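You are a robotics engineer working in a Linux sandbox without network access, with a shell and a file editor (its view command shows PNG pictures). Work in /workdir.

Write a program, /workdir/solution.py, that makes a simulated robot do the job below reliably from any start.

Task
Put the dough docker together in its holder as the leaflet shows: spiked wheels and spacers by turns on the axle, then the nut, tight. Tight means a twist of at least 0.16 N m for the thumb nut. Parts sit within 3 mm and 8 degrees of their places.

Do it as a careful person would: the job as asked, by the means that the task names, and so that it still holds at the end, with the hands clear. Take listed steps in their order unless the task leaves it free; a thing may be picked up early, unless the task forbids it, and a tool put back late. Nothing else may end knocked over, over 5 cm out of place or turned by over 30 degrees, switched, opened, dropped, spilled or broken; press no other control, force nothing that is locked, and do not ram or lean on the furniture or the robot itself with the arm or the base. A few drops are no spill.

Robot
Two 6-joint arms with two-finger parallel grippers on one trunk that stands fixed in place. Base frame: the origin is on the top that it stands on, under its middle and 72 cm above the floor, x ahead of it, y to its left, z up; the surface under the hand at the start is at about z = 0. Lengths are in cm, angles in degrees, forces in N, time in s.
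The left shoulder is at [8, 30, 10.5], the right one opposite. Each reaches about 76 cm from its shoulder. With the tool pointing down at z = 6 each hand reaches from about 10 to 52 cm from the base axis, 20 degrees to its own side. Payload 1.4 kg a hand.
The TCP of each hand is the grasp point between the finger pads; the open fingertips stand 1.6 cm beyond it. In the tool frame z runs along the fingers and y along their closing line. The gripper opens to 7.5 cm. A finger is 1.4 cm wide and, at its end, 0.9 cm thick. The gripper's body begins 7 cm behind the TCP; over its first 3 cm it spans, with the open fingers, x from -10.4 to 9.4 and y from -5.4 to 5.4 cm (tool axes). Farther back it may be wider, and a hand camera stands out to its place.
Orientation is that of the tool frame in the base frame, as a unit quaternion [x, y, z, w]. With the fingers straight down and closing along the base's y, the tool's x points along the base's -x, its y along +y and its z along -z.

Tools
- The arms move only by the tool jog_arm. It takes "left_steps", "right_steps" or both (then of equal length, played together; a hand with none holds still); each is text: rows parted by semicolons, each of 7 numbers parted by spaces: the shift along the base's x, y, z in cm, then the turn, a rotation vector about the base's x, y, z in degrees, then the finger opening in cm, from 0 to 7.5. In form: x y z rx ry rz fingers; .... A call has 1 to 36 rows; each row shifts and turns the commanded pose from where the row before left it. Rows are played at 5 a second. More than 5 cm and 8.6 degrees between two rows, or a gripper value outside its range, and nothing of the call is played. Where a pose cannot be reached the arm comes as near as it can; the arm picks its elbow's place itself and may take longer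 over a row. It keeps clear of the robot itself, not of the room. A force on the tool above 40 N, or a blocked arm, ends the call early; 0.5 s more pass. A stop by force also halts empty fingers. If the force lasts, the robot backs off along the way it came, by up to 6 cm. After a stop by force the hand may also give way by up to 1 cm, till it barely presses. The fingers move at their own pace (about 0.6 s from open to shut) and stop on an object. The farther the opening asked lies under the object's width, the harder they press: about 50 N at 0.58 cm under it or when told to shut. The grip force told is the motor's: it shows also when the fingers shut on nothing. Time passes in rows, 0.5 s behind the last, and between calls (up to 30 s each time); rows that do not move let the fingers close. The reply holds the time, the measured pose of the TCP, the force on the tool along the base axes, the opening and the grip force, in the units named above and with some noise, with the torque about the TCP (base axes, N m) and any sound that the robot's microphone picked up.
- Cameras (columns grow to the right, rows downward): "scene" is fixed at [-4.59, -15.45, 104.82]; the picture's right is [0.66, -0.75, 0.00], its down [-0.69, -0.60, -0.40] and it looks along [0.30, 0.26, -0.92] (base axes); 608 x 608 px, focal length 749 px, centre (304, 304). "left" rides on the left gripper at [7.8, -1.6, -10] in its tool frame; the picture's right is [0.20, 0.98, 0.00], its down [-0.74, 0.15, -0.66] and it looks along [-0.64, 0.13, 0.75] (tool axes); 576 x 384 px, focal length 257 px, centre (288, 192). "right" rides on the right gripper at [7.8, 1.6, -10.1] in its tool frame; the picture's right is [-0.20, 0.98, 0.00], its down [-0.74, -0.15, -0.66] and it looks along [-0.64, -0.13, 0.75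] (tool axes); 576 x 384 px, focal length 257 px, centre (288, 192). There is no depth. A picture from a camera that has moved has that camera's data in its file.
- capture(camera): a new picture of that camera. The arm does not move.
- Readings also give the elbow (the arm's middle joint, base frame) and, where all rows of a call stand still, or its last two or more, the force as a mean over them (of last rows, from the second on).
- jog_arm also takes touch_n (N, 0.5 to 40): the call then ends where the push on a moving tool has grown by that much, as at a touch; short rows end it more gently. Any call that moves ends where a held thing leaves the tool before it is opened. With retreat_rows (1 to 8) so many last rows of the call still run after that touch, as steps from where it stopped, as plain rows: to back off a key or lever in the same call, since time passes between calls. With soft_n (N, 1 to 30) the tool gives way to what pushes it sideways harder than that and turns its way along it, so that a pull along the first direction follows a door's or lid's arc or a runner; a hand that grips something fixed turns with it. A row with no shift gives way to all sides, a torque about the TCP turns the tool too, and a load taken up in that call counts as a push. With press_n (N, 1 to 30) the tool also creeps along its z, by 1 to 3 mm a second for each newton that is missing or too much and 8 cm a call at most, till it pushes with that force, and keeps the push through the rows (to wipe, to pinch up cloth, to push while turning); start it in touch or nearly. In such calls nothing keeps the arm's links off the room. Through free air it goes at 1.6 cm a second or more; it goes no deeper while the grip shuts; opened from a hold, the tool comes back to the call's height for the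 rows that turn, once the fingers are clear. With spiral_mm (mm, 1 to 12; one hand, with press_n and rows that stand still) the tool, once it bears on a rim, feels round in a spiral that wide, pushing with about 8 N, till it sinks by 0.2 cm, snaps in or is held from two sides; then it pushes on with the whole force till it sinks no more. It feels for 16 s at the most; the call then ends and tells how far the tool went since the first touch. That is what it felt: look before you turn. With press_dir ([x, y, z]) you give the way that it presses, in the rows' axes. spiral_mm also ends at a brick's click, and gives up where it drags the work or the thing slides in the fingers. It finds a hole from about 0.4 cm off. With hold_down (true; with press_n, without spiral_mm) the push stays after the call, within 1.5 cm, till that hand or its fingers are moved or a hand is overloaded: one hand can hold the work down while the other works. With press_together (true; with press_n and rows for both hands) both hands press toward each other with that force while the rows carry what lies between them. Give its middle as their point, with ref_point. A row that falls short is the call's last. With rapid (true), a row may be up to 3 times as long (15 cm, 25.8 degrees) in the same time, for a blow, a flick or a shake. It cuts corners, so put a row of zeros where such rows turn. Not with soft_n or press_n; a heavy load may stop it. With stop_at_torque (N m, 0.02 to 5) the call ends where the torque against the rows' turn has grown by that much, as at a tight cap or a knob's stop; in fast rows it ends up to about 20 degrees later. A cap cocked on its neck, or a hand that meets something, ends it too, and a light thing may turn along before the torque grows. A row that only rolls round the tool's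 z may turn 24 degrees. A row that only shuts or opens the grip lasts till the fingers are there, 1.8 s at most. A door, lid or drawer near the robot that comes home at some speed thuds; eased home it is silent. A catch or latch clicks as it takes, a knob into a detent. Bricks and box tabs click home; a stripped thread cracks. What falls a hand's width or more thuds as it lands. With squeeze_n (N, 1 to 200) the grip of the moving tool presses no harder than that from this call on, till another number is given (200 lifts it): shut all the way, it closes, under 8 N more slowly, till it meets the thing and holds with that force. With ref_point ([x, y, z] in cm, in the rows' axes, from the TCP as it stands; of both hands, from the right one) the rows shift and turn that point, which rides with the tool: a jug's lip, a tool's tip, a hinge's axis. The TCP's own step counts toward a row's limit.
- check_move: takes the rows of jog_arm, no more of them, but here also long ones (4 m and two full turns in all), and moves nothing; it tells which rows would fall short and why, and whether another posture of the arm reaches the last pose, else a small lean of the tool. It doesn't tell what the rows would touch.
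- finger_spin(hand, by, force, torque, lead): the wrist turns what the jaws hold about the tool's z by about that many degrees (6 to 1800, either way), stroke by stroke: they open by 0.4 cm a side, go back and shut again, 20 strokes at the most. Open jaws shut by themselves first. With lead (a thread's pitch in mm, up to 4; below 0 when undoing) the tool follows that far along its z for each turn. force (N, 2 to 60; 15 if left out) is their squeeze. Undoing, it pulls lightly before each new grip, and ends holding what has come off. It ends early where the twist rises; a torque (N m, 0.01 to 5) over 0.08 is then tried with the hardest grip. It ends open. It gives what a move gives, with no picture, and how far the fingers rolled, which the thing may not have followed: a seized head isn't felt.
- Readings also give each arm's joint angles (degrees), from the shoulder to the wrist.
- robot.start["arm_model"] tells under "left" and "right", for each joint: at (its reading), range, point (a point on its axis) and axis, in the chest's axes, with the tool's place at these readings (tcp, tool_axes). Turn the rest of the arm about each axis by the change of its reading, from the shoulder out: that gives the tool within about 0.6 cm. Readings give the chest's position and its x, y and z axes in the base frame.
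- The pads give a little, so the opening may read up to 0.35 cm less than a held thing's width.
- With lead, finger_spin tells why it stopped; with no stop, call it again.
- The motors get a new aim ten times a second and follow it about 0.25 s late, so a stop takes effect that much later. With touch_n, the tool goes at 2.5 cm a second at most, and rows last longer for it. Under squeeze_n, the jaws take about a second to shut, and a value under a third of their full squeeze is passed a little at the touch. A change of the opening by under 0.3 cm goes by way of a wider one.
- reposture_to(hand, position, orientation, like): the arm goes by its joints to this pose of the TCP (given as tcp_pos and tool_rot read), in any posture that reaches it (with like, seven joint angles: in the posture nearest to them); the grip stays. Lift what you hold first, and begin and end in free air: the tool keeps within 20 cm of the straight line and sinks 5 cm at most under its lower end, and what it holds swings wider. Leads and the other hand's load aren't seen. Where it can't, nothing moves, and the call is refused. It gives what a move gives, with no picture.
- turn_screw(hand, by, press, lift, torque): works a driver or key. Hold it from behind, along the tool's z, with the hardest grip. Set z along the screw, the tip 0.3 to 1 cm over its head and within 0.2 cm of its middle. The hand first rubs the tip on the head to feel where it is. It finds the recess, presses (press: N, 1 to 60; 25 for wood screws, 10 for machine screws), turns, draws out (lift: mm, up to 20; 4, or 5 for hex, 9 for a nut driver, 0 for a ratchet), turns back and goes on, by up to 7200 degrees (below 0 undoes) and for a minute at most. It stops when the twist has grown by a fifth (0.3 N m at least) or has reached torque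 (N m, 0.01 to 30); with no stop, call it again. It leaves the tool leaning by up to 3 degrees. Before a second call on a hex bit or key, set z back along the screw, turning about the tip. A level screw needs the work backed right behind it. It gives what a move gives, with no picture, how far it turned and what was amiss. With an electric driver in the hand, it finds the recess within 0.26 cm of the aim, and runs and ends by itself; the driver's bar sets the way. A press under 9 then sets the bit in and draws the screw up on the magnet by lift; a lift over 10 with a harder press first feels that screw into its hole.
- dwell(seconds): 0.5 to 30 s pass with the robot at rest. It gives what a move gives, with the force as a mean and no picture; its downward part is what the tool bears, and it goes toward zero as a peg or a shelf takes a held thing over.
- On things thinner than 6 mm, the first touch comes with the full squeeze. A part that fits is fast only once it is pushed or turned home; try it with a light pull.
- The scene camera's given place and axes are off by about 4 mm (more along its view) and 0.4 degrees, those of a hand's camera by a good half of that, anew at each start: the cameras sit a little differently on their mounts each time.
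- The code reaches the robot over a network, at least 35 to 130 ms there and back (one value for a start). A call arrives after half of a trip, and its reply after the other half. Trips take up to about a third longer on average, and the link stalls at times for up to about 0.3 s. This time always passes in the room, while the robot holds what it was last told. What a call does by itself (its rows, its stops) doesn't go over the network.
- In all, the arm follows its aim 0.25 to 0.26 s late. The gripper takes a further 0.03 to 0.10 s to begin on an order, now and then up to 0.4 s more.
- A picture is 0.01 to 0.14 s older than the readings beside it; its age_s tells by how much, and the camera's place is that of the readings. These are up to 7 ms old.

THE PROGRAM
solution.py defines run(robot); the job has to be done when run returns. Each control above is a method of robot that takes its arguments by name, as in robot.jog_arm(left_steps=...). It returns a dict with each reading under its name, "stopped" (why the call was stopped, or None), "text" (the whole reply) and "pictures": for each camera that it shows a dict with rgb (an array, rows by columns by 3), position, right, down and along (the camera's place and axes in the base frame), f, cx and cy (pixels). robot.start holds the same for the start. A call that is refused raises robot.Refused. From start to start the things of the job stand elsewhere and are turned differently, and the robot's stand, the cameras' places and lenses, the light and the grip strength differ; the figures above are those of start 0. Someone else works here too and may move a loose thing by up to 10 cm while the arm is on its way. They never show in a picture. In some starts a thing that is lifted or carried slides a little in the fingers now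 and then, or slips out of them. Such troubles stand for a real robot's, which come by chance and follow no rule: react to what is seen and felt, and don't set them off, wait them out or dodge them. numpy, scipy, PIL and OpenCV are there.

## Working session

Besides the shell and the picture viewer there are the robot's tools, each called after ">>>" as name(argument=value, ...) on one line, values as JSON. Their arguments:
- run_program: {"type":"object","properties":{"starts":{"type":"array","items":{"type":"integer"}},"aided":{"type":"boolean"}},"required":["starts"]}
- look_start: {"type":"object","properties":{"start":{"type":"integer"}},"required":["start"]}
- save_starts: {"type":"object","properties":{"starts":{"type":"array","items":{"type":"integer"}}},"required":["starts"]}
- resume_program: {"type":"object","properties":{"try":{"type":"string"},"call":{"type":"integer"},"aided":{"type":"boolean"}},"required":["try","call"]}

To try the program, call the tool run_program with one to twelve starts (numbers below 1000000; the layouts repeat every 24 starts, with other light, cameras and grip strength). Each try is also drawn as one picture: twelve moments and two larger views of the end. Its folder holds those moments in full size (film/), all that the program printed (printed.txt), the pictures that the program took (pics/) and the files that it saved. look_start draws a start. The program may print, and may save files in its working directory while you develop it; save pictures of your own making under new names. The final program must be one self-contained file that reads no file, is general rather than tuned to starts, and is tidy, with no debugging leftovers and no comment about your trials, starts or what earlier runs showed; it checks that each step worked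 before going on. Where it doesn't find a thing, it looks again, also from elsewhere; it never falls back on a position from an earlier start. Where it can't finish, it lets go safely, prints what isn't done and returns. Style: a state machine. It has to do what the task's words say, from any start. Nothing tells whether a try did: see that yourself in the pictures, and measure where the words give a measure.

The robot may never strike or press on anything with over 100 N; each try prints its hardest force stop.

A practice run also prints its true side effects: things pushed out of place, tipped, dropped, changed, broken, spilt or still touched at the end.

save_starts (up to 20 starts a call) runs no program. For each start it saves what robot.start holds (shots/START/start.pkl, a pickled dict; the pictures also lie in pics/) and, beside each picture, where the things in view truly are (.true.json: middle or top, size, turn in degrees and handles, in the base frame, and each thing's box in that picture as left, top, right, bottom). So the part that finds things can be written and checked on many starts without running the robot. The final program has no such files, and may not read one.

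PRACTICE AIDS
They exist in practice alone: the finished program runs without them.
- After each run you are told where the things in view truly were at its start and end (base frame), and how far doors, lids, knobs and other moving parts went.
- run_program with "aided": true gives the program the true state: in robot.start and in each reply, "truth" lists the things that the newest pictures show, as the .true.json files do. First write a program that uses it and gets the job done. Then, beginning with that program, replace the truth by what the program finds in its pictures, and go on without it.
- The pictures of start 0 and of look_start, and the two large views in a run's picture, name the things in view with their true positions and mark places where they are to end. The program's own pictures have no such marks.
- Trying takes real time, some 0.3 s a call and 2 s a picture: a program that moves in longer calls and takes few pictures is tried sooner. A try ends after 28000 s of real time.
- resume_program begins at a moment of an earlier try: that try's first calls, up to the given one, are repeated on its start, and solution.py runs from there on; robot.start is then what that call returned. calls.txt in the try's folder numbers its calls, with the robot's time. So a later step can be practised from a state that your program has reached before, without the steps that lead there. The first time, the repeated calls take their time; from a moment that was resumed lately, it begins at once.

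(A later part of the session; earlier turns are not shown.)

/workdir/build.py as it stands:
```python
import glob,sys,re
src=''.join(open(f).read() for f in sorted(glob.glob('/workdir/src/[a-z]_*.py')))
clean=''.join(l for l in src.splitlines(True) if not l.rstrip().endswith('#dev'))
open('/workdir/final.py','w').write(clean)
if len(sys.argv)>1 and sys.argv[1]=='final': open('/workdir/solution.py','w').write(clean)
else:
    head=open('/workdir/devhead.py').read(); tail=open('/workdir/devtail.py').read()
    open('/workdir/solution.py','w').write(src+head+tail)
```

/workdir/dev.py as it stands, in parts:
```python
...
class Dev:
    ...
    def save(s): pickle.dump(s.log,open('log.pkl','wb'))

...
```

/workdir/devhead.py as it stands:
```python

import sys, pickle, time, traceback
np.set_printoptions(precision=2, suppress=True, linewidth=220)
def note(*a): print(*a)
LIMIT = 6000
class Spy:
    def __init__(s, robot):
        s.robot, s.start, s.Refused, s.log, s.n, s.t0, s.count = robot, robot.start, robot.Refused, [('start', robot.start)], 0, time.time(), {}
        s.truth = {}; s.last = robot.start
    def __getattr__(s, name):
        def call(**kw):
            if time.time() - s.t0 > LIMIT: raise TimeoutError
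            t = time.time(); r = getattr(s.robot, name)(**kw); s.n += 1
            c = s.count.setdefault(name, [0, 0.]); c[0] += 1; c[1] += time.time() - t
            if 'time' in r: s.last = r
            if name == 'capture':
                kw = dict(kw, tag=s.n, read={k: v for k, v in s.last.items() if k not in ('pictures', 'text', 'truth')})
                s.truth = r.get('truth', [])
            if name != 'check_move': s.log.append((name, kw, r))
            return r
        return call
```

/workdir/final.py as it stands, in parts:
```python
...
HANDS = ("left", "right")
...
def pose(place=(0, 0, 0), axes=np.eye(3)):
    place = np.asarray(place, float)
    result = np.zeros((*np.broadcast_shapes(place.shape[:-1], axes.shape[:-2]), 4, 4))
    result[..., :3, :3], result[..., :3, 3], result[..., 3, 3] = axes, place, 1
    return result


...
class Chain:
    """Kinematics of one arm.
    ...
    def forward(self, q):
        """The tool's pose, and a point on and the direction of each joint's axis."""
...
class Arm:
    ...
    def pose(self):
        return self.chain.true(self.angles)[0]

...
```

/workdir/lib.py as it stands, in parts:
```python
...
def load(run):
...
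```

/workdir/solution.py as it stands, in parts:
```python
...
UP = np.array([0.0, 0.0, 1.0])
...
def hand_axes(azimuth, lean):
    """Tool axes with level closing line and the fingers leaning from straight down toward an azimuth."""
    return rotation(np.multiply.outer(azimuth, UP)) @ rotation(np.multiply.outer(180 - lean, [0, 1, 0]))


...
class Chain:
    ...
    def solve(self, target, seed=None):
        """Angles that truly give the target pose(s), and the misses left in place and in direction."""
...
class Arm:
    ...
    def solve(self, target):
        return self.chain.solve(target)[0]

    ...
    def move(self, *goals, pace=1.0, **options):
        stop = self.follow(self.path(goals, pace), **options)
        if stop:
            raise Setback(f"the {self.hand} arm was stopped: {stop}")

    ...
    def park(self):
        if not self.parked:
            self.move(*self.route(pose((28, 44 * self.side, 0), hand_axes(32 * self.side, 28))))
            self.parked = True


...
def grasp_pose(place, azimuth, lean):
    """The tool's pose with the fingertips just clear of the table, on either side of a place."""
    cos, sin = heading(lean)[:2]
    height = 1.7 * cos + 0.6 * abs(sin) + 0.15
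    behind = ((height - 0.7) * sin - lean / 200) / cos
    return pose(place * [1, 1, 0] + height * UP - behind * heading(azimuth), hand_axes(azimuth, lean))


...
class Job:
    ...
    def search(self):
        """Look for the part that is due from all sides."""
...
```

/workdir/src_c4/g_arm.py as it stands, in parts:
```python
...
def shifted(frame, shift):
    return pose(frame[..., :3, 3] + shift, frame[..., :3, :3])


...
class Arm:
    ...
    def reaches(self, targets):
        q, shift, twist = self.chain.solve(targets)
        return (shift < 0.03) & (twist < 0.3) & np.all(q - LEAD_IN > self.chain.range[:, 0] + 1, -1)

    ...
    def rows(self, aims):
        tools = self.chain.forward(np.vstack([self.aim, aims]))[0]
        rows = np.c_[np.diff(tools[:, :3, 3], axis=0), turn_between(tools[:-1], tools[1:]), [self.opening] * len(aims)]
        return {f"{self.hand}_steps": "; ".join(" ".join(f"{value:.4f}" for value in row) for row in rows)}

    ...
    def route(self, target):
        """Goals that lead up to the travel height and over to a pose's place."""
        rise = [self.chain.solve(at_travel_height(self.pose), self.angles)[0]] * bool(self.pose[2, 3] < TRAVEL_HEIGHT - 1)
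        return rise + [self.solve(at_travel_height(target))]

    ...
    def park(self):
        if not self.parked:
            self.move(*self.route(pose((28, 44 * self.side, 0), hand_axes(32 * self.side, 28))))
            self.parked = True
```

View /workdir/runs/024_start16/film.png

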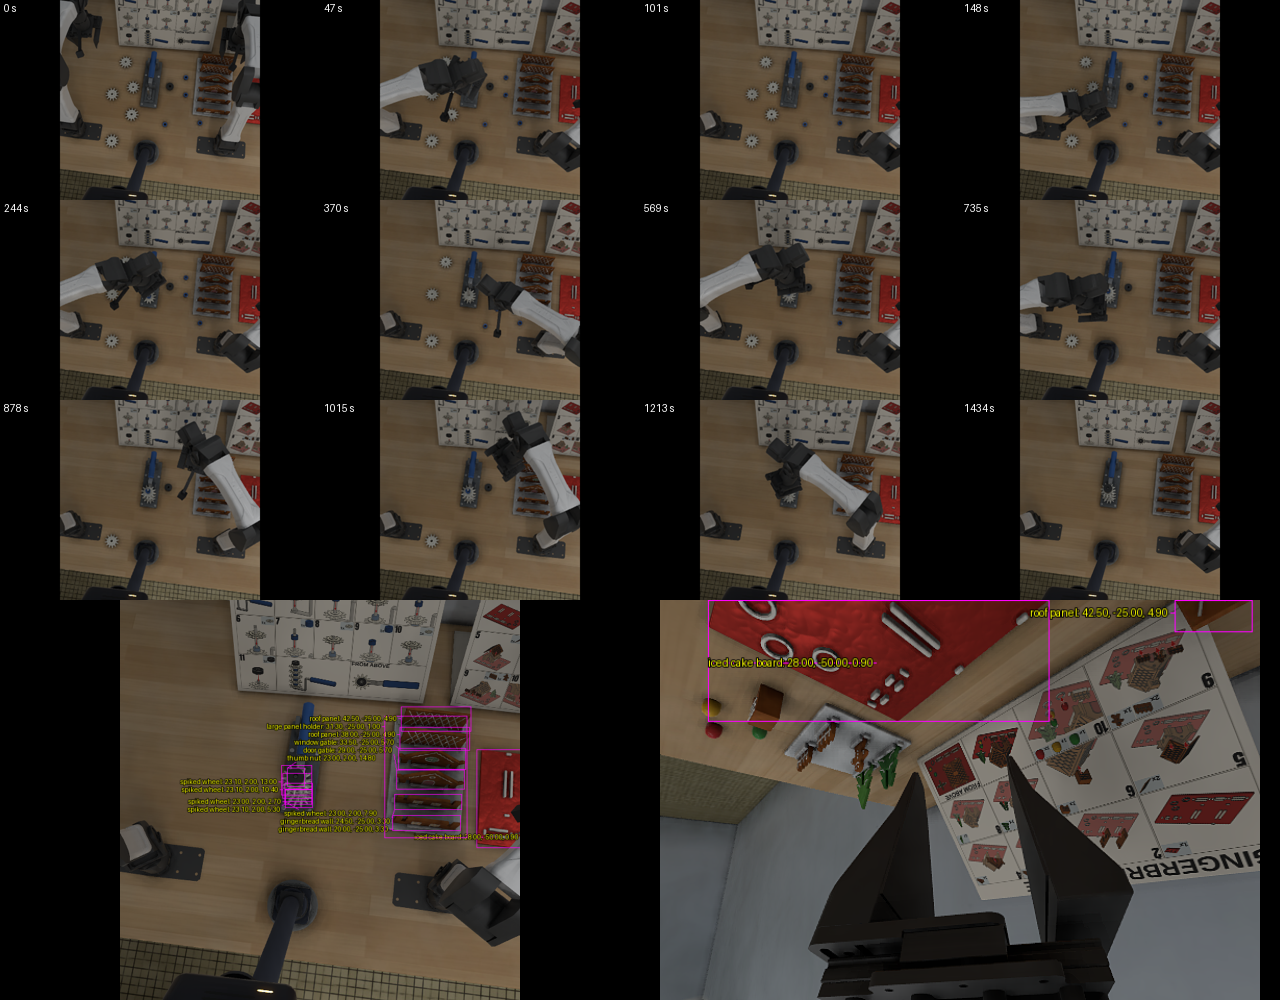

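```bash
cd /workdir && grep -n "== \|leant" runs/024_start16/out.txt | tr '\n' ' ' | cut -c1-2500; echo; awk '/== CHOOSE 8/{f=1} f' runs/024_start16/out.txt | sed 's/  */ /g; s/\[ /[/g' | cut -c1-200 | head -120
```

```text
1:== SURVEY 0 30:== CHOOSE 0 32:== GRASP 0 41:== RECOVER 0 43:== LOOK_ROUND 0 46:== CHOOSE 0 48:== GRASP 0 59:== THREAD 0 70:== LOWER 0 72:== VERIFY 0 75:== CHOOSE 1 77:== GRASP 1 89:== THREAD 1 103:== LOWER 1 105:== VERIFY 1 108:== CHOOSE 2 110:== GRASP 2 121:== THREAD 2 130:== LOWER 2 132:== VERIFY 2 135:== CHOOSE 3 137:== GRASP 3 147:== SET_DOWN 3 149:== CHOOSE 3 151:== GRASP 3 157:== RECOVER 3 159:== LOOK_ROUND 3 162:== CHOOSE 3 164:== GRASP 3 175:== THREAD 3 194:== RECOVER 3 195:== SET_DOWN 3 197:== CHOOSE 3 199:== GRASP 3 210:== THREAD 3 230:== LOWER 3 232:== VERIFY 3 235:== CHOOSE 4 237:== GRASP 4 247:== THREAD 4 262:== LOWER 4 264:== VERIFY 4 267:== CHOOSE 5 269:== GRASP 5 280:== THREAD 5 296:== LOWER 5 298:== VERIFY 5 301:== CHOOSE 6 303:== GRASP 6 313:== THREAD 6 317:== RECOVER 6 318:== VERIFY 6 322:== LOOK_ROUND 6 325:== CHOOSE 6 387:== GRASP 6 398:== THREAD 6 409:== LOWER 6 411:== VERIFY 6 414:== CHOOSE 7 420:== GRASP 7 429:STOP left ['left hand out of reach, approached as far as the arm can: row 2 (row 2: the arm would meet the other arm; short by 2.6 cm and 2.0 degrees)', 'the left forearm leant on something, up to 7 N'] 431:== RECOVER 7 433:STOP left ['left hand out of reach, approached as far as the arm can: row 6 (row 6: the arm would meet the other arm; short by 1.1 cm and 1.0 degrees)', 'the left forearm leant on something, up to 8 N'] 435:== RECOVER 7 438:== LOOK_ROUND 7 441:== CHOOSE 7 465:== GRASP 7 478:== THREAD 7 493:== LOWER 7 495:== VERIFY 7 498:== CHOOSE 8 619:== SEARCH 8 640:== LOOK_ROUND 8 643:== CHOOSE 8 764:== SEARCH 8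 785:== LOOK_ROUND 8 788:== CHOOSE 8 909:== SEARCH 8 930:== LOOK_ROUND 8 933:== CHOOSE 8 1005:== GRASP 8 1016:== THREAD 8 1049:== LOWER 8 1051:== VERIFY 8 1054:== CHOOSE 9 1056:== GRASP 9 1066:== THREAD 9 1076:== LOWER 9 1078:== VERIFY 9 1081:== SCREW 9 1138:== TIGHTEN 9 1147:== FINISH 9 

== CHOOSE 8
plan [3.25 15.09 0.7 ] right 120.0 25 True merit 2.48 spare 1.38 seen 1
 right hand would fall short: row 14, 15, 16, 17, 18, 19, 20, 21, 22, 23, 24, 25, 26, 27 (row 14: the arm would meet the other arm; short by 3.2 cm and
plan [3.25 15.09 0.7 ] left -60.0 20 True merit 2.10 spare 1.00 seen 1
 left hand would fall short: row 14, 15, 16, 17, 18, 19, 20, 21, 22 (row 14: the arm would meet the robot's body; short by 1.3 cm and 1.0 degrees; no c
plan [3.25 15.09 0.7 ] right 135.0 25 True merit 2.24 spare 1.14 seen 1
 right hand would fall short: row 15, 16, 17, 18, 19, 20, 21, 22, 23, 24, 25, 26, 27, 28 (row 15: the arm would meet the other arm; short by 2.0 cm and
plan [3.25 15.09 0.7 ] left -45.0 20 True merit 2.01 spare 0.91 seen 1
 left hand would fall short: row 14, 15, 16, 17, 18, 19, 20, 21, 22 (row 14: the arm would meet the robot's body; short by 2.2 cm and 2.0 degrees; no c
plan [3.25 15.09 0.7 ] left -60.0 30 True merit 2.08 spare 0.98 seen 1
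 left hand would fall short: row 15, 16, 17, 18, 19, 20, 21, 22, 23 (row 15: the arm would meet the robot's body; short by 2.1 cm and 1.0 degrees; no c
plan [3.25 15.09 0.7 ] left -150.0 20 True merit 1.84 spare 0.74 seen 1
 left hand would fall short: row 21, 22, 23, 24, 25, 26, 27, 28 (row 21: the arm would meet the robot's body; short by 1.6 cm and 2.0 degrees; no clear
plan [3.25 15.09 0.7 ] right 150.0 20 True merit 1.81 spare 0.71 seen 1
 right hand would fall short: row 16, 17, 18, 19, 20, 21, 22, 23, 24, 25, 26, 27, 28 (row 16: the arm would meet the other arm; short by 1.7 cm and 3.0
plan [3.25 15.09 0.7 ] left -150.0 30 True merit 1.82 spare 0.72 seen 1
 left hand would fall short: row 20, 21, 22, 23, 24, 25, 26, 27, 28 (row 20: the arm would meet the robot's body; short by 0.4 cm and 0.0 degrees; no c
plan [3.25 15.09 0.7 ] right 150.0 30 True merit 1.79 spare 0.69 seen 1
 right hand would fall short: row 16, 20, 21, 22, 23, 24, 25, 26, 27, 28 (row 16: the arm would meet the other arm; short by 1.1 cm and 2.0 degrees; an
plan [3.25 15.09 0.7 ] left -45.0 30 True merit 1.69 spare 0.72 seen 1
 left hand would fall short: row 15, 16, 17, 18, 19, 20, 21, 22, 23 (row 15: the arm would meet the robot's body; short by 3.0 cm and 2.0 degrees; no c
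plan [3.25 15.09 0.7 ] right 165.0 20 True merit 1.57 spare 0.47 seen 1
 right hand would fall short: row 19, 20, 21, 22, 23, 24, 25, 26, 27 (row 19: the arm would meet the robot's body; short by 1.3 cm and 1.0 degrees; no 
plan [3.25 15.09 0.7 ] left 165.0 20 True merit 1.57 spare 0.47 seen 1
 left hand would fall short: row 20, 21, 22, 23, 24, 25, 26, 27 (row 20: the arm would meet the robot's body; short by 0.8 cm and 1.0 degrees; no clear
plan [3.25 15.09 0.7 ] right 30.0 20 True merit 1.41 spare 0.69 seen 1
 right hand would fall short: row 14, 15, 16, 17, 18, 19, 20, 21, 22, 23, 24 (row 14: the arm would meet the other arm; short by 1.8 cm and 1.0 degrees
plan [3.25 15.09 0.7 ] right 165.0 30 True merit 1.57 spare 0.47 seen 1
 right hand would fall short: row 19, 20, 21, 22, 23, 24, 25, 26, 27 (row 19: the arm would meet the robot's body; short by 1.6 cm and 1.0 degrees; no 
plan [3.25 15.09 0.7 ] right 120.0 35 False merit 2.46 spare 1.36 seen 1
 right hand would fall short: row 21, 22, 23 (row 21: the arm would meet the robot's body; short by 0.4 cm and 0.0 degrees; another posture of the arm 
plan [3.25 15.09 0.7 ] right 45.0 20 True merit 1.17 spare 0.70 seen 1
 right hand would fall short: row 11, 12, 13, 14, 15, 16, 17, 18, 19, 20, 21, 22, 23 (row 11: the arm would meet the other arm; short by 3.4 cm and 3.0
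plan [3.25 15.09 0.7 ] left -30.0 20 True merit 1.01 spare 0.36 seen 1
 left hand would fall short: row 14, 15, 16, 17, 18, 19, 20, 21, 22 (row 14: the arm would meet the robot's body; short by 2.8 cm and 3.0 degrees; no c
plan [3.25 15.09 0.7 ] left -60.0 10 False merit 2.04 spare 0.94 seen 1
 left hand would fall short: row 15, 16, 17, 18, 19, 20, 21, 22 (row 15: the arm would meet the robot's body; short by 1.6 cm and 1.0 degrees; no clear
plan [3.25 15.09 0.7 ] right 135.0 35 False merit 2.24 spare 1.14 seen 1
 right hand would fall short: row 22, 23, 24 (row 22: the arm would meet the robot's body; short by 0.5 cm and 0.0 degrees; another posture of the arm 
plan [3.25 15.09 0.7 ] left -45.0 10 False merit 2.04 spare 0.94 seen 1
 left hand would fall short: row 14, 15, 16, 17, 18, 19, 20, 21, 22 (row 14: the arm would meet the robot's body; short by 1.7 cm and 2.0 degrees; no c
plan [3.25 15.09 0.7 ] left -180.0 20 True merit 0.88 spare 0.13 seen 1
 left hand would fall short: row 18, 19, 20, 21, 22, 23, 24, 25, 26 (row 18: the arm would meet the robot's body; short by 0.5 cm and 1.0 degrees; no c
plan [3.25 15.09 0.7 ] left -165.0 20 True merit 0.77 spare 0.09 seen 1
 left hand would fall short: row 19, 20, 21, 22, 23, 24, 25, 26, 27 (row 19: the arm would meet the robot's body; short by 0.6 cm and 1.0 degrees; no c
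plan [3.25 15.09 0.7 ] right -180.0 20 True merit 0.88 spare 0.13 seen 1
 right hand would fall short: row 18, 19, 20, 21, 22, 23, 24, 25, 26 (row 18: the arm would meet the robot's body; short by 1.1 cm and 1.0 degrees; no 
plan [3.25 15.09 0.7 ] left -150.0 10 False merit 1.85 spare 0.75 seen 1
 left hand would fall short: row 21, 22, 23, 24, 25, 26, 27, 28 (row 21: the arm would meet the robot's body; short by 1.3 cm and 2.0 degrees; no clear
plan [3.25 15.09 0.7 ] right 135.0 10 False merit 1.82 spare 0.72 seen 1
 right hand would fall short: row 15, 16, 17, 18, 19, 20, 21, 22, 23, 24, 25, 26, 27 (row 15: the arm would meet the other arm; short by 4.0 cm and 6.0
plan [3.25 15.09 0.7 ] left -45.0 0 False merit 2.05 spare 0.95 seen 1
 left hand would fall short: row 15, 16, 17, 18, 19, 20, 21, 22 (row 15: the arm would meet the robot's body; short by 1.5 cm and 2.0 degrees; no clear
plan [3.25 15.09 0.7 ] left -60.0 40 False merit 1.96 spare 0.86 seen 1
 left hand would fall short: row 16, 17, 18, 19, 20, 21, 22, 23, 24 (row 16: the arm would meet the robot's body; short by 2.5 cm and 1.0 degrees; no c
plan [3.25 15.09 0.7 ] left -60.0 0 False merit 1.94 spare 0.84 seen 1
 left hand would fall short: row 19 (row 19: the arm would meet the robot's body; short by 0.5 cm and 0.0 degrees; another posture of the arm reaches t
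plan [3.25 15.09 0.7 ] left -180.0 30 True merit 0.88 spare 0.13 seen 1
 left hand would fall short: row 20, 21, 22, 23, 24, 25, 26, 27 (row 20: the arm would meet the robot's body; short by 1.7 cm and 2.0 degrees; no clear
plan [3.25 15.09 0.7 ] left -165.0 30 True merit 0.77 spare 0.09 seen 1
 left hand would fall short: row 19, 20, 21, 22, 23, 24, 25, 26, 27 (row 19: the arm would meet the robot's body; short by 0.6 cm and 1.0 degrees; no c
plan [3.25 15.09 0.7 ] right -165.0 20 True merit 0.77 spare 0.09 seen 1
 right hand would fall short: row 19, 20, 21, 22, 23, 24, 25, 26 (row 19: the arm would meet the robot's body; short by 1.2 cm and 1.0 degrees; no clea
plan [3.25 15.09 0.7 ] right 150.0 10 False merit 1.78 spare 0.68 seen 1
 right hand would fall short: row 18, 19, 20, 21, 22, 23, 24, 25, 26, 27, 28 (row 18: the arm would meet the other arm; short by 4.4 cm and 4.0 degrees
plan [3.25 15.09 0.7 ] right 15.0 20 True merit 0.63 spare 0.35 seen 1
 right hand would fall short: row 14, 15, 16, 17, 18, 19, 20, 21, 22, 23, 24 (row 14: the arm would meet the other arm; short by 2.6 cm and 3.0 degrees
plan [3.25 15.09 0.7 ] right -180.0 30 True merit 0.88 spare 0.13 seen 1
 right hand would fall short: row 18, 19, 20, 21, 22, 23, 24, 25, 26 (row 18: the arm would meet the robot's body; short by 1.4 cm and 1.0 degrees; no 
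plan [3.25 15.09 0.7 ] left 150.0 10 False merit 1.78 spare 0.68 seen 1
 left hand would fall short: row 28, 29, 30, 31, 32, 33, 34, 35, 36 (row 28: the arm would meet the robot's body; short by 0.6 cm and 1.0 degrees; no c
plan [3.25 15.09 0.7 ] left -150.0 0 False merit 1.71 spare 0.77 seen 1
 left hand would fall short: row 23, 24 (row 23: the arm would meet the robot's body; short by 0.3 cm and 0.0 degrees; another posture of the arm reach
plan [3.25 15.09 0.7 ] right 150.0 40 False merit 1.78 spare 0.68 seen 1
 right hand would fall short: row 25, 26 (row 25: the arm would meet the robot's body; short by 0.4 cm and 0.0 degrees; another posture of the arm reac
plan [3.25 15.09 0.7 ] right 15.0 10 False merit 1.61 spare 0.54 seen 1
 right hand would fall short: row 14, 15, 16, 17, 18, 19, 20, 21, 22, 23, 24 (row 14: the arm would meet the other arm; short by 3.3 cm and 3.0 degrees
plan [3.25 15.09 0.7 ] right 165.0 10 False merit 1.57 spare 0.47 seen 1
 right hand would fall short: row 17, 18, 19, 20, 21, 22, 23, 24, 25, 26, 27 (row 17: the arm would meet the other arm; short by 3.0 cm and 3.0 degrees
plan [3.25 15.09 0.7 ] left -30.0 10 False merit 1.47 spare 0.37 seen 1
 left hand would fall short: row 25, 26, 28, 30, 31 (row 25: the arm would meet the robot's body; short by 1.5 cm and 2.0 degrees; no clear posture rea
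plan [3.25 15.09 0.7 ] right 30.0 10 False merit 1.51 spare 0.41 seen 1
 right hand would fall short: row 12, 13, 14, 15, 16, 17, 18, 19, 20, 21, 22, 23, 24 (row 12: the arm would meet the other arm; short by 1.8 cm and 1.0
plan [3.25 15.09 0.7 ] left 165.0 10 False merit 1.57 spare 0.47 seen 1
 left hand would fall short: row 20, 21, 22, 23, 24, 25, 26, 27 (row 20: the arm would meet the robot's body; short by 1.2 cm and 2.0 degrees; no clear
plan [3.25 15.09 0.7 ] left -150.0 40 False merit 1.59 spare 0.49 seen 1
 left hand would fall short: row 21, 22, 23, 24, 25, 26, 27, 28 (row 21: the arm would meet the robot's body; short by 1.8 cm and 2.0 degrees; no clear
plan [3.25 15.09 0.7 ] left 15.0 10 False merit 1.61 spare 0.54 seen 1
 left hand would fall short: row 14, 15, 16, 17, 18, 19, 20, 21, 22 (row 14: the arm would meet the robot's body; short by 1.6 cm and 3.0 degrees; no c
plan [3.25 15.09 0.7 ] left -30.0 0 False merit 1.48 spare 0.38 seen 1
 left hand would fall short: row 24, 25, 26, 27, 28 (row 24: the arm would meet the robot's body; short by 0.7 cm and 1.0 degrees; no clear posture rea
plan [3.25 15.09 0.7 ] right 165.0 40 False merit 1.57 spare 0.47 seen 1
 right hand would fall short: row 19, 20, 21, 22, 23, 24, 25, 26, 27 (row 19: the arm would meet the robot's body; short by 1.6 cm and 1.0 degrees; no 
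plan [3.25 15.09 0.7 ] left -45.0 40 False merit 1.38 spare 0.49 seen 1
 left hand would fall short: row 16, 17, 18, 19, 20, 21, 22, 23, 24 (row 16: the arm would meet the robot's body; short by 3.0 cm and 2.0 degrees; no c
plan [3.25 15.09 0.7 ] left -15.0 20 True merit -0.04 spare 0.09 seen 1
 left hand would fall short: row 16, 17, 18, 19, 20, 21, 22, 23 (row 16: the arm would meet the robot's body; short by 1.5 cm and 2.0 degrees; no clear
plan [3.25 15.09 0.7 ] left 0.0 20 True merit 0.01 spare 0.13 seen 1
 left hand would fall short: row 15, 16, 17, 18, 19, 20, 21, 22, 23 (row 15: the arm would meet the robot's body; short by 2.2 cm and 4.0 degrees; no c
plan [3.25 15.09 0.7 ] right 15.0 0 False merit 1.48 spare 0.38 seen 1
 right hand would fall short: row 16, 17, 18, 19, 20, 21, 22, 23, 24 (row 16: the arm would meet the robot's body; short by 1.5 cm and 2.0 degrees; no 
plan [3.25 15.09 0.7 ] right 0.0 20 True merit 0.01 spare 0.13 seen 1
 right hand would fall short: row 14, 17, 18, 19, 20, 21, 22, 23, 24 (row 14: the arm would meet the other arm; short by 0.9 cm and 1.0 degrees; no cle
plan [3.25 15.09 0.7 ] right 150.0 0 False merit 1.29 spare 0.38 seen 1
 right hand would fall short: row 18, 19, 20, 21, 22, 23, 24, 25, 26, 27, 28 (row 18: the arm would meet the other arm; short by 2.9 cm and 3.0 degrees
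plan [3.25 15.09 0.7 ] left -135.0 25 True merit -0.30 spare -0.27 seen 1
 left hand would fall short: row 20, 21, 22, 23, 24, 25, 26, 27 (row 20: the arm would meet the robot's body; short by 0.5 cm and 1.0 degrees; no clear
plan [3.25 15.09 0.7 ] left 15.0 0 False merit 1.48 spare 0.38 seen 1
 left hand would fall short: row 14, 15, 16, 17, 18, 19, 20, 21, 22 (row 14: the arm would meet the robot's body; short by 1.9 cm and 3.0 degrees; no c
plan [3.25 15.09 0.7 ] left 135.0 0 False merit 1.48 spare 0.44 seen 1
 left hand would fall short: row 26, 27, 28, 29, 30, 31, 32, 33, 34 (row 26: the arm would meet the robot's body; short by 2.7 cm and 4.0 degrees; no c
plan [3.25 15.09 0.7 ] right -30.0 0 False merit 1.48 spare 0.38 seen 1
 right hand would fall short: row 20, 21 (row 20: the arm would meet the robot's body; short by 0.4 cm and 0.0 degrees; another posture of the arm reac
plan [3.25 15.09 0.7 ] right 165.0 0 False merit 1.20 spare 0.38 seen 1
 right hand would fall short: row 19, 20, 21, 22, 23, 24, 25, 26, 27 (row 19: the arm would meet the robot's body; short by 2.3 cm and 2.0 degrees; no 
plan [3.25 15.09 0.7 ] right 105.0 20 True merit -0.60 spare -0.37 seen 1
 right hand would fall short: row 12, 13, 14, 15, 16, 17, 18, 19, 20, 21, 22, 23, 24, 25 (row 12: the arm would meet the other arm; short by 4.0 cm and
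plan [3.25 15.09 0.7 ] left 150.0 0 False merit 1.29 spare 0.38 seen 1
 left hand would fall short: row 27, 28, 29, 30, 31, 32, 33, 34, 35 (row 27: the arm would meet the robot's body; short by 1.0 cm and 2.0 degrees; no c
plan [3.25 15.09 0.7 ] left -180.0 10 False merit 0.88 spare 0.13 seen 1
```

```bash
cd /workdir && f() { sed -n "$1p" runs/024_start16/out.txt | sed 's/  */ /g; s/\[ /[/g' | cut -c1-${2:-210}; }; f 414,440; echo ...; f 1003,1016; f 383,387; f 463,466; echo; grep -B12 "out of reach" runs/024_start5/out.txt | sed 's/  */ /g' | cut -c1-200
```

```text
== CHOOSE 7
plan [15.08 -20.4 0.61] right 0.0 25 True merit -0.20 spare 0.40 seen 1
 right hand would fall short: row 31 (row 31: the arm would meet the robot's body; short by 0.4 cm and 0.0 degrees; no clear posture reaches the last p
plan [15.08 -20.4 0.61] right -10.0 30 True merit -0.06 spare 0.35 seen 1
 right hand would fall short: row 30, 31 (row 30: the arm would meet the robot's body; short by 0.5 cm and 0.0 degrees; no clear posture reaches the la
plan [15.08 -20.4 0.61] left -10.0 30 True merit -0.06 spare 0.35 seen 1
== GRASP 7
 [324 left [] ]
 located 0.90 True [-0.67 -1.02]
 [326 left [] ]
 located 0.91 True [0.61 0.21]
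 settle [-0.21 0.09 0.16] [0.18 -1.06 -0.17] [0.7 -1.05 -0.62 0.17 1.44 0.52]
 settle [-0.31 -0.11 0.21] [0.05 -0.51 -0.3 ] [1. -0.64 -1.57 0.75 1.53 0.58]
 settle [-0.27 0.21 -0.43] [0.96 -0.31 -0.19] [1.21 -0.5 -1.04 0.89 1.76 0.68]
 settle [-0.32 0.07 -0.69] [0.7 0.1 -0.55] [1.39 -0.63 -0.16 0.06 1.52 0.38]
STOP left ['left hand out of reach, approached as far as the arm can: row 2 (row 2: the arm would meet the other arm; short by 2.6 cm and 2.0 degrees)', 'the left forearm leant on something, up to 7 N']
grasp: the left arm was stopped: a pose was out of reach
== RECOVER 7
 anchor True
STOP left ['left hand out of reach, approached as far as the arm can: row 6 (row 6: the arm would meet the other arm; short by 1.1 cm and 1.0 degrees)', 'the left forearm leant on something, up to 8 N']
recover: the left arm was stopped: a pose was out of reach
== RECOVER 7
 anchor True
 [338 left [] ]
== LOOK_ROUND 7
 [340 scene [] ]
 marks [('wheel', 10, array([3.22, 15.09])), ('spacer', 28, array([15.08, -20.4 ])), ('wheel', 1, array([41.32, -68.28])), ('nut', 11, array([28.81, -5.46]))]
...
 left hand would fall short: row 28, 29, 30, 31, 32, 33, 34, 35, 36 (row 28: the arm would meet the robot's body; short by 4.2 cm and 7.0 degrees; no c
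plan [3.34 15.08 0.7 ] right 45.0 30 True merit 0.55 spare 0.04 seen 1
== GRASP 8
 [782 right [] ]
 located 0.90 True [-0.43 0.5 ]
 [784 right [] ]
 located 0.90 True [0.76 -0.34]
 settle [-0.09 0.08 -0.34] [0.16 -0.6 -0.01] [0.65 0.23 1.39 -1.99 1.28 0.47]
 down [0.05 -0.07 -0.19] [-0.01 -0.14 0.03] [0.4, 1.2, 1.1]
 down [0.06 -0.07 -0.05] [0.01 -0.14 0.03] [0.6, -0.8, 1.8]
 [788 right [] ]
 bore fit 0.90 [-0.64 1.42] 5.69
 held [-0.39 -0.06 0.74] yaw 0.0 [0.06 -0.11 0.01]
== THREAD 8
 right hand would fall short: row 15, 16, 17, 18, 19, 20, 21, 22, 23, 24, 25, 26, 27 (row 15: the arm would meet the other arm; short by 3.2 cm and 5.0
plan [3.24 15.08 0.7 ] left -165.0 30 True merit 0.82 spare 0.11 seen 1
 left hand would fall short: row 19, 20, 21, 22, 23, 24, 25, 26, 27 (row 19: the arm would meet the robot's body; short by 2.2 cm and 2.0 degrees; no c
plan [38.14 14.13 0.7 ] left -77.0 20 True merit 2.60 spare 1.50 seen 1
== GRASP 6
 left hand would fall short: row 12, 13, 19, 20, 21, 22, 23, 24, 25 (row 12: the arm would meet the other arm; short by 2.1 cm and 2.0 degrees; no clea
plan [15.08 -20.4 0.61] left -60.0 30 True merit -1.22 spare -0.08 seen 1
== GRASP 7
 [354 left [] ]

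== VERIFY 3
 [165 left [([22.9, 2.1, 6.6], 0)] ]
 share 0.99
== CHOOSE 4
plan [16.35 21.98 0.69] right 50.0 20 True merit 2.37 spare 1.27 seen 1
== GRASP 4
 [169 right [] ]
 located 0.88 True [0.17 0.79]
 [171 right [] ]
 located 0.90 True [-0.52 -0.95]
 settle [-0.01 0.23 0.37] [ 0.45 -0.33 -0.03] [ 0.4 0.04 -1.89 0.53 0.53 0.54]
 settle [0.03 0.03 0.1 ] [ 0.26 -0.22 -0.01] [ 0.4 -0.67 -0.36 -0.34 0.62 0.51]
STOP right ['right hand out of reach, approached as far as the arm can: row 2 (row 2: the arm would meet the other arm; short by 0.9 cm and 0.0 degrees)']
grasp: the right arm was stopped: a pose was out of reach
```

```bash
cd /workdir && cat > t10.py <<'EOF'
from lib import *
L=pickle.load(open('runs/024_start16/log.pkl','rb')); st=L[0][1]
chest=pose(st['chest position'],np.array(st['chest axes']).T); C={h:Chain(st['arm_model'][h],chest) for h in HANDS}
for i,e in enumerate(L[1:]):
    r=e[2]
    if e[0]=='jog_arm' and ('leant' in r['text'] or 'leant' in L[i+2][2].get('text','') if i+2<len(L) else 0):
        print(i,r['time'],[l for l in r['text'].split('\n') if 'leant' in l or 'reach' in l])
        for h in HANDS:
            q=np.array(r[h+'_joint angles'])[C[h].joints]; t,p,a=C[h].forward(q); print(' ',h,q,t[:3,3]); print(p)
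print(st['arm_model']['left'])
EOF
python t10.py; grep -l leant runs/*/out.txt runs/*/printed.txt 2>/dev/null; cat > t11.py <<'EOF'
import pickle,glob
for f in sorted(glob.glob('runs/02[0-4]*/log.pkl')):
    L=pickle.load(open(f,'rb'))
    print(f,[ (round(e[2]['time']),l) for e in L[1:] for l in e[2].get('text','').split('\n') if 'leant' in l or 'struck' in l or 'touch' in l])
EOF
python t11.py
```

```text
247 591.4 []
  left [-31.8 -13.8  97.8  70.6  88.7  -1.7] [28.06 43.37 21.09]
[[ 6.02 30.    6.42]
 [ 7.72 31.05 10.51]
 [ 2.37 27.73 36.16]
 [22.54 40.24 44.68]
 [28.27 43.79 39.69]
 [26.57 42.65 34.81]]
  right [-32.9 -16.1  98.6  67.9  89.7  -5.5] [ 27.87 -44.53  21.97]
[[  6.02 -30.     6.42]
 [  7.7  -31.08  10.51]
 [  1.56 -27.11  35.88]
 [ 21.29 -39.87  45.03]
 [ 27.24 -43.72  40.54]
 [ 25.83 -42.8   35.52]]
248 598.8 ['the left forearm leant on something, up to 10 N']
  left [ 83.   54.1  33.5  84.3 114.2  68.7] [ 15.1  -18.72   8.78]
[[  6.02  30.     6.42]
 [  6.26  28.01  10.51]
 [  8.87   6.78  25.99]
 [ 11.82 -17.26  33.01]
 [ 12.42 -22.18  26.24]
 [ 13.44 -18.57  22.5 ]]
  right [-32.9 -16.1  98.6  67.9  89.7  -5.5] [ 27.87 -44.53  21.97]
[[  6.02 -30.     6.42]
 [  7.7  -31.08  10.51]
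 [  1.56 -27.11  35.88]
 [ 21.29 -39.87  45.03]
 [ 27.24 -43.72  40.54]
 [ 25.83 -42.8   35.52]]
252 604.8 []
  left [ 83.   53.7  44.8  74.2 115.2  69.4] [ 15.43 -19.16   4.25]
[[  6.02  30.     6.42]
 [  6.26  28.01  10.51]
 [  8.86   6.89  26.14]
 [ 11.92 -18.03  28.45]
 [ 12.51 -22.86  21.61]
 [ 13.58 -19.19  17.94]]
  right [-32.9 -16.1  98.6  67.9  89.7  -5.5] [ 27.87 -44.53  21.97]
[[  6.02 -30.     6.42]
 [  7.7  -31.08  10.51]
 [  1.56 -27.11  35.88]
 [ 21.29 -39.87  45.03]
 [ 27.24 -43.72  40.54]
 [ 25.83 -42.8   35.52]]
253 606.8 ['the left forearm leant on something, up to 4 N']
  left [ 83.1  53.6  43.7  74.5 115.3  69.4] [ 15.41 -19.47   4.85]
[[  6.02  30.     6.42]
 [  6.26  28.01  10.51]
 [  8.81   6.91  26.18]
 [ 11.82 -17.96  29.01]
 [ 12.42 -22.9   22.25]
 [ 13.51 -19.29  18.53]]
  right [-32.9 -16.1  98.6  67.9  89.7  -5.5] [ 27.87 -44.53  21.97]
[[  6.02 -30.     6.42]
 [  7.7  -31.08  10.51]
 [  1.56 -27.11  35.88]
 [ 21.29 -39.87  45.03]
 [ 27.24 -43.72  40.54]
 [ 25.83 -42.8   35.52]]
254 608.6 []
  left [ 83.2  53.7  42.9  75.6 115.8  69.8] [ 15.44 -19.32   5.13]
[[  6.02  30.     6.42]
 [  6.25  28.01  10.51]
 [  8.78   6.88  26.14]
 [ 11.74 -17.97  29.28]
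 [ 12.32 -22.85  22.49]
 [ 13.44 -19.21  18.8 ]]
  right [-33.  -16.1  98.6  67.9  89.7  -5.5] [ 27.85 -44.57  21.97]
[[  6.02 -30.     6.42]
 [  7.7  -31.09  10.51]
 [  1.56 -27.1   35.88]
 [ 21.28 -39.9   45.03]
 [ 27.22 -43.76  40.54]
 [ 25.81 -42.83  35.52]]
255 610.4 ['the left forearm leant on something, up to 4 N']
  left [ 83.3  53.2  43.8  74.5 115.7  69.3] [ 15.36 -19.48   5.16]
[[  6.02  30.     6.42]
 [  6.25  28.01  10.51]
 [  8.72   7.01  26.33]
 [ 11.64 -17.86  29.29]
 [ 12.22 -22.83  22.56]
 [ 13.35 -19.24  18.83]]
  right [-33.  -16.1  98.6  67.9  89.7  -5.5] [ 27.85 -44.57  21.97]
[[  6.02 -30.     6.42]
 [  7.7  -31.09  10.51]
 [  1.56 -27.1   35.88]
 [ 21.28 -39.9   45.03]
 [ 27.22 -43.76  40.54]
 [ 25.81 -42.83  35.52]]
256 611.4 ['left hand out of reach, approached as far as the arm can: row 2 (row 2: the arm would meet the other arm; short by 2.6 cm and 2.0 degrees)', 'the left forearm leant on something, up to 7 N']
  left [ 83.3  52.9  44.8  73.2 115.7  69.8] [ 15.37 -19.72   4.99]
[[  6.02  30.     6.42]
 [  6.25  28.01  10.51]
 [  8.71   7.09  26.44]
 [ 11.63 -17.81  29.1 ]
 [ 12.22 -22.85  22.42]
 [ 13.36 -19.3   18.65]]
  right [-32.9 -16.1  98.6  67.9  89.7  -5.5] [ 27.87 -44.53  21.97]
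[[  6.02 -30.     6.42]
 [  7.7  -31.08  10.51]
 [  1.56 -27.11  35.88]
 [ 21.29 -39.87  45.03]
 [ 27.24 -43.72  40.54]
 [ 25.83 -42.8   35.52]]
258 613.2 []
  left [ 83.1  52.9  44.8  73.1 115.7  69.7] [ 15.55 -19.72   4.99]
[[  6.02  30.     6.42]
 [  6.26  28.01  10.51]
 [  8.79   7.1   26.44]
 [ 11.8  -17.79  29.1 ]
 [ 12.41 -22.84  22.43]
 [ 13.53 -19.29  18.65]]
  right [-33.  -16.1  98.6  67.9  89.7  -5.5] [ 27.85 -44.57  21.97]
[[  6.02 -30.     6.42]
 [  7.7  -31.09  10.51]
 [  1.56 -27.1   35.88]
 [ 21.28 -39.9   45.03]
 [ 27.22 -43.76  40.54]
 [ 25.81 -42.83  35.52]]
259 615.1 ['left hand out of reach, approached as far as the arm can: row 6 (row 6: the arm would meet the other arm; short by 1.1 cm and 1.0 degrees)', 'the left forearm leant on something, up to 8 N']
  left [ 82.8  44.9  33.8  85.3 116.6  64.8] [ 15.93 -17.46  16.26]
[[  6.02  30.     6.42]
 [  6.27  28.02  10.51]
 [  8.61   9.52  29.22]
 [ 11.47 -13.14  39.89]
 [ 12.2  -18.94  33.87]
 [ 13.41 -15.84  29.75]]
  right [-33.  -16.1  98.6  67.9  89.7  -5.5] [ 27.85 -44.57  21.97]
[[  6.02 -30.     6.42]
 [  7.7  -31.09  10.51]
 [  1.56 -27.1   35.88]
 [ 21.28 -39.9   45.03]
 [ 27.22 -43.76  40.54]
 [ 25.81 -42.83  35.52]]
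261 616.9 []
  left [ 82.8  44.9  33.4  86.3 116.8  64.7] [ 15.95 -17.12  16.38]
[[  6.02  30.     6.42]
 [  6.27  28.02  10.51]
 [  8.61   9.52  29.22]
 [ 11.46 -13.07  40.05]
 [ 12.18 -18.8   33.97]
 [ 13.39 -15.65  29.88]]
  right [-32.9 -16.1  98.6  67.9  89.7  -5.5] [ 27.87 -44.53  21.97]
[[  6.02 -30.     6.42]
 [  7.7  -31.08  10.51]
 [  1.56 -27.11  35.88]
 [ 21.29 -39.87  45.03]
 [ 27.24 -43.72  40.54]
 [ 25.83 -42.8   35.52]]
262 618.9 ['the left forearm leant on something, up to 11 N']
  left [ 81.9  41.1  30.5  88.3 116.5  61.2] [ 16.56 -15.95  20.56]
[[  6.02  30.     6.42]
 [  6.3   28.02  10.51]
 [  8.75  10.83  30.41]
 [ 11.75 -10.31  43.83]
 [ 12.63 -16.5   38.24]
 [ 13.83 -13.68  33.91]]
  right [-32.9 -16.1  98.6  67.9  89.7  -5.5] [ 27.87 -44.53  21.97]
[[  6.02 -30.     6.42]
 [  7.7  -31.08  10.51]
 [  1.56 -27.11  35.88]
 [ 21.29 -39.87  45.03]
 [ 27.24 -43.72  40.54]
 [ 25.83 -42.8   35.52]]
266 638.2 ['the left forearm leant on something, up to 5 N']
  left [81.3 36.9 65.1 51.2 98.6 16.3] [ 14.85 -19.36   9.05]
[[  6.02  30.     6.42]
 [  6.32  28.02  10.51]
 [  8.72  12.35  31.63]
 [ 12.53 -12.57  32.4 ]
 [ 13.57 -19.35  27.58]
 [ 13.8  -17.35  22.68]]
  right [-33.  -16.1  98.6  67.9  89.7  -5.5] [ 27.85 -44.57  21.97]
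[[  6.02 -30.     6.42]
 [  7.7  -31.09  10.51]
 [  1.56 -27.1   35.88]
 [ 21.28 -39.9   45.03]
 [ 27.22 -43.76  40.54]
 [ 25.81 -42.83  35.52]]
{'at': [0.43, 25.02, 0.0, 76.14, 80.18, 89.42, 0.59], 'range': [[-148.0, 173.0], [-88.0, 118.0], [0.0, 0.0], [2.0, 175.0], [-88.0, 88.0], [2.0, 178.0], [-118.0, 118.0]], 'point': [[6.0, 30.0, -4.09], [8.0, 29.98, 0.0], [8.0, 29.98, 0.0], [19.17, 29.9, 23.93], [44.36, 29.71, 25.07], [48.14, 29.68, 17.58], [44.11, 29.68, 14.14]], 'axis': [[0.0, 0.0, -1.0], [0.0075, 1.0, 0.0], [0.0, 0.0, 0.0], [0.0075, 1.0, 0.0], [0.0075, 1.0, 0.0], [0.9997, -0.0075, -0.0234], [0.0235, 0.01, 0.9997]], 'slides': [False, False, False, False, False, False, False], 'tcp': [39.4, 29.53, 1.15], 'tool_axes': [[-0.9997, -0.0028, 0.0235], [-0.0031, 0.9999, -0.0099], [-0.0235, -0.01, -0.9997]]}
runs/024_start16/out.txt
runs/020_start10/log.pkl []
runs/020_start3/log.pkl []
runs/020_start4/log.pkl []
runs/020_start7/log.pkl []
runs/021_start0/log.pkl []
runs/021_start3/log.pkl []
runs/022_start1/log.pkl []
runs/022_start11/log.pkl []
runs/022_start6/log.pkl []
runs/022_start9/log.pkl []
runs/024_start12/log.pkl []
runs/024_start16/log.pkl [(599, 'the left forearm leant on something, up to 10 N'), (607, 'the left forearm leant on something, up to 4 N'), (610, 'the left forearm leant on something, up to 4 N'), (611, 'the left forearm leant on something, up to 7 N'), (615, 'the left forearm leant on something, up to 8 N'), (616, 'the left forearm leant on something, up to 6 N'), (619, 'the left forearm leant on something, up to 11 N'), (638, 'the left forearm leant on something, up to 5 N')]
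runs/024_start18/log.pkl []
runs/024_start23/log.pkl []
runs/024_start3/log.pkl []
runs/024_start5/log.pkl []
```

View /workdir/start0/pics/000_scene.png

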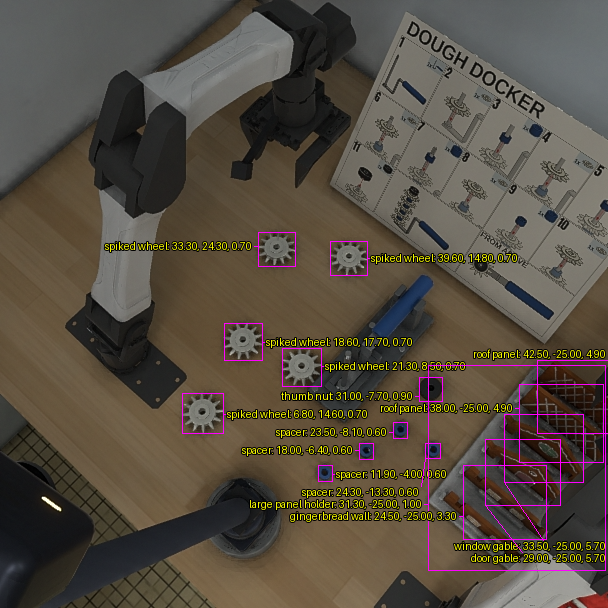

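```bash
cd /workdir && python build.py && cat > exp_lean.py <<'EOF'

def run(robot):
    job = Job(robot); L, R = job.arms
    jog = robot.jog_arm
    class P:
        def __getattr__(s, n): return getattr(robot, n)
        def jog_arm(s, **k):
            r = jog(**k); print('    ', [l for l in r['text'].split('\n') if 'leant' in l or 'reach' in l]); return r
    L.robot = R.robot = P()
    R.park(); L.park()
    def shot(): robot.capture(camera='scene')
    for rq in (None, [-32.9, 25, 110, 50, 90, 0], [32.9, -16.1, 98.6, 67.9, 89.7, -5.5]):
        if rq is not None:
            L.move(np.array([40, 10, 80, 70, 90, 0.]))
            if rq[0] < 0: R.move(R.solve(pose((38, -55, 22), hand_axes(-35, 35))))
            else: R.move(R.solve(pose((10, -66, 22), hand_axes(-85, 35))))
            print('right', R.angles, R.chain.forward(R.angles)[1])
        for q in ([60, 41, 35, 80, 116, 61], [81.9, 41.1, 30.5, 86, 116.5, 61.2], [83., 54.1, 33.5, 84.3, 114.2, 68.7], [81.9, 41.1, 30.5, 86, 116.5, 61.2]):
            print(q)
            try: L.move(np.array(q))
            except Setback as e: print(e)
            if q[0] == 83: shot()
EOF
cat exp_lean.py >> solution.py
```

```text
(no output)
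```

>>> run_program(starts=[16], aided=true)

```text
start 16: the program ran to its end; ended at 46 s after 21 calls; force stops 0; side effects: none; picture: runs/025_start16/film.png
truly, at the start (base frame, cm): spiked wheel middle [15.0, 8.5, 0.7], turned -147.0 degrees; spacer middle [12.5, -6.0, 0.6], turned 151.0 degrees; spiked wheel middle [3.0, 15.0, 0.7], turned -135.0 degrees; spacer middle [14.9, -20.5, 0.6], turned -54.0 degrees; spiked wheel middle [27.0, 9.6, 0.7], turned -170.0 degrees; spacer middle [34.2, -12.7, 0.6], turned -99.0 degrees; spiked wheel middle [22.8, 18.1, 0.7], turned -100.0 degrees; spacer middle [26.3, -13.3, 0.6], turned 48.0 degrees; spiked wheel middle [38.2, 14.6, 0.7], turned 30.0 degrees; thumb nut middle [29.1, -6.2, 0.9], turned -158.0 degrees; roof panel middle [38.0, -25.0, 4.9], turned -90.0 degrees; roof panel middle [42.5, -25.0, 4.9], turned -90.0 degrees; window gable middle [33.5, -25.0, 5.7], turned -90.0 degrees; door gable middle [29.0, -25.0, 5.7], turned -90.0 degrees; large panel holder middle [31.3, -25.0, 1.0], turned -90.0 degrees; gingerbread wall middle [24.5, -25.0, 3.3], turned -90.0 degrees
truly, at the end (base frame, cm): spacer middle [12.5, -6.0, 0.6], turned 151.0 degrees; spiked wheel middle [3.0, 15.0, 0.7], turned -135.0 degrees; spiked wheel middle [27.0, 9.6, 0.7], turned -170.0 degrees; spacer middle [34.2, -12.7, 0.6], turned -99.0 degrees; spiked wheel middle [22.8, 18.1, 0.7], turned -100.0 degrees; spacer middle [26.3, -13.3, 0.6], turned 48.0 degrees; spiked wheel middle [38.2, 14.6, 0.7], turned 30.0 degrees; thumb nut middle [29.1, -6.2, 0.9], turned -158.0 degrees; gingerbread wall middle [24.5, -25.0, 3.3], turned -90.0 degrees; door gable middle [29.0, -25.0, 5.7],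 turned -90.0 degrees; window gable middle [33.5, -25.0, 5.7], turned -90.0 degrees; large panel holder middle [31.3, -25.0, 1.0], turned -90.0 degrees; roof panel middle [38.0, -25.0, 4.9], turned -90.0 degrees; docker frame middle [31.7, 2.0, 8.3], turned 0.0 degrees; iced cake board middle [28.0, -50.0, 0.9], turned -90.0 degrees; roof panel middle [42.5, -25.0, 4.9], turned -90.0 degrees
     []
     []
[60, 41, 35, 80, 116, 61]
     []
[81.9, 41.1, 30.5, 86, 116.5, 61.2]
     []
[83.0, 54.1, 33.5, 84.3, 114.2, 68.7]
     ['the left forearm leant on something, up to 9 N']
[81.9, 41.1, 30.5, 86, 116.5, 61.2]
     []
     []
     []
right [-38.64  10.01  75.54  59.43  87.92  -2.8 ] [[  6.02 -30.     6.42]
 [  7.58 -31.25  10.51]
 [ 11.17 -34.11  36.51]
 [ 29.89 -49.07  44.4 ]
 [ 35.72 -53.74  40.6 ]
 [ 34.86 -52.9   35.45]]
[60, 41, 35, 80, 116, 61]
     []
[81.9, 41.1, 30.5, 86, 116.5, 61.2]
     []
[83.0, 54.1, 33.5, 84.3, 114.2, 68.7]
     []
[81.9, 41.1, 30.5, 86, 116.5, 61.2]
     []
     []
     []
right [-83.44  -0.24  87.62  57.48  90.72   1.39] [[  6.02 -30.     6.42]
 [  6.25 -31.99  10.51]
 [  6.24 -31.88  36.91]
 [  9.   -55.92  44.03]
 [  9.86 -63.35  40.25]
 [  9.67 -62.17  35.09]]
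[60, 41, 35, 80, 116, 61]
     []
[81.9, 41.1, 30.5, 86, 116.5, 61.2]
     []
[83.0, 54.1, 33.5, 84.3, 114.2, 68.7]
     []
[81.9, 41.1, 30.5, 86, 116.5, 61.2]
     []
```

```bash
cd /workdir && ls runs/025_start16/pics && python -c "
from PIL import Image
import glob
fs=sorted(glob.glob('runs/025_start16/pics/*scene.png'))[1:3]
ims=[Image.open(f) for f in fs]; s=Image.new('RGB',(1216,608))
for i,m in enumerate(ims): s.paste(m.point(lambda v:min(255,v*1.7)),(608*i,0))
s.save('v/a.png')"
```

```text
000_left.json
000_left.png
000_right.json
000_right.png
000_scene.json
000_scene.png
008_scene.json
008_scene.png
017_scene.json
017_scene.png
026_scene.json
026_scene.png
```

View /workdir/v/a.png

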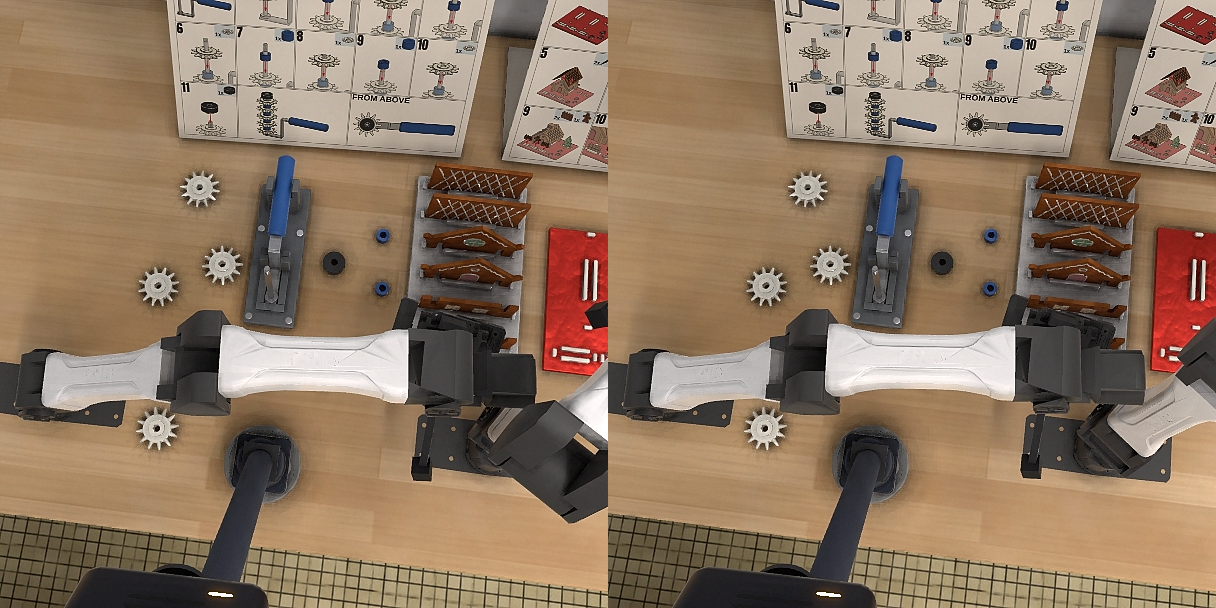

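```bash
cd /workdir && sed -i 's/pose((28, 44 \* self.side, 0), hand_axes(32 \* self.side, 28))/pose((36, 60 * self.side, 0), hand_axes(45 * self.side, 30))/' src/g_arm.py && python build.py && cat > exp_body.py <<'EOF'

def run(robot):
    import re
    job = Job(robot); L, R = job.arms
    R.park(); L.park(); print(L.angles, R.angles); robot.capture(camera='scene')
    L.move(*L.route(pose((22, 15, 0), hand_axes(-40, 22))))
    out = []
    for place in ([3.2, 15.1, 0], [6.8, 14.6, 0], [8.9, 3.8, 0]):
      for lean in (10, 25):
        print(place, lean)
        for az in range(-180, 180, 30):
            g = grasp_pose(np.array(place), az, lean)
            T = shifted(g, np.array([20, 16, 12, 8, 4, 0.])[:, None] * UP)
            ok = L.reaches(T)
            if not ok[-1]: continue
            q = L.chain.solve(T)[0]; L.opening = 7.2
            try: t = robot.check_move(**L.rows(q))['text']
            except robot.Refused as e: t = str(e)
            m = re.search(r'fall short: row ([\d, ]+)\((.*?);', t)
            print('  ', az, ok.astype(int), m.groups() if m else t[:60], L.chain.forward(q[0])[1][3:5].ravel().round())
EOF
cat exp_body.py >> solution.py
```

```text
(no output)
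```

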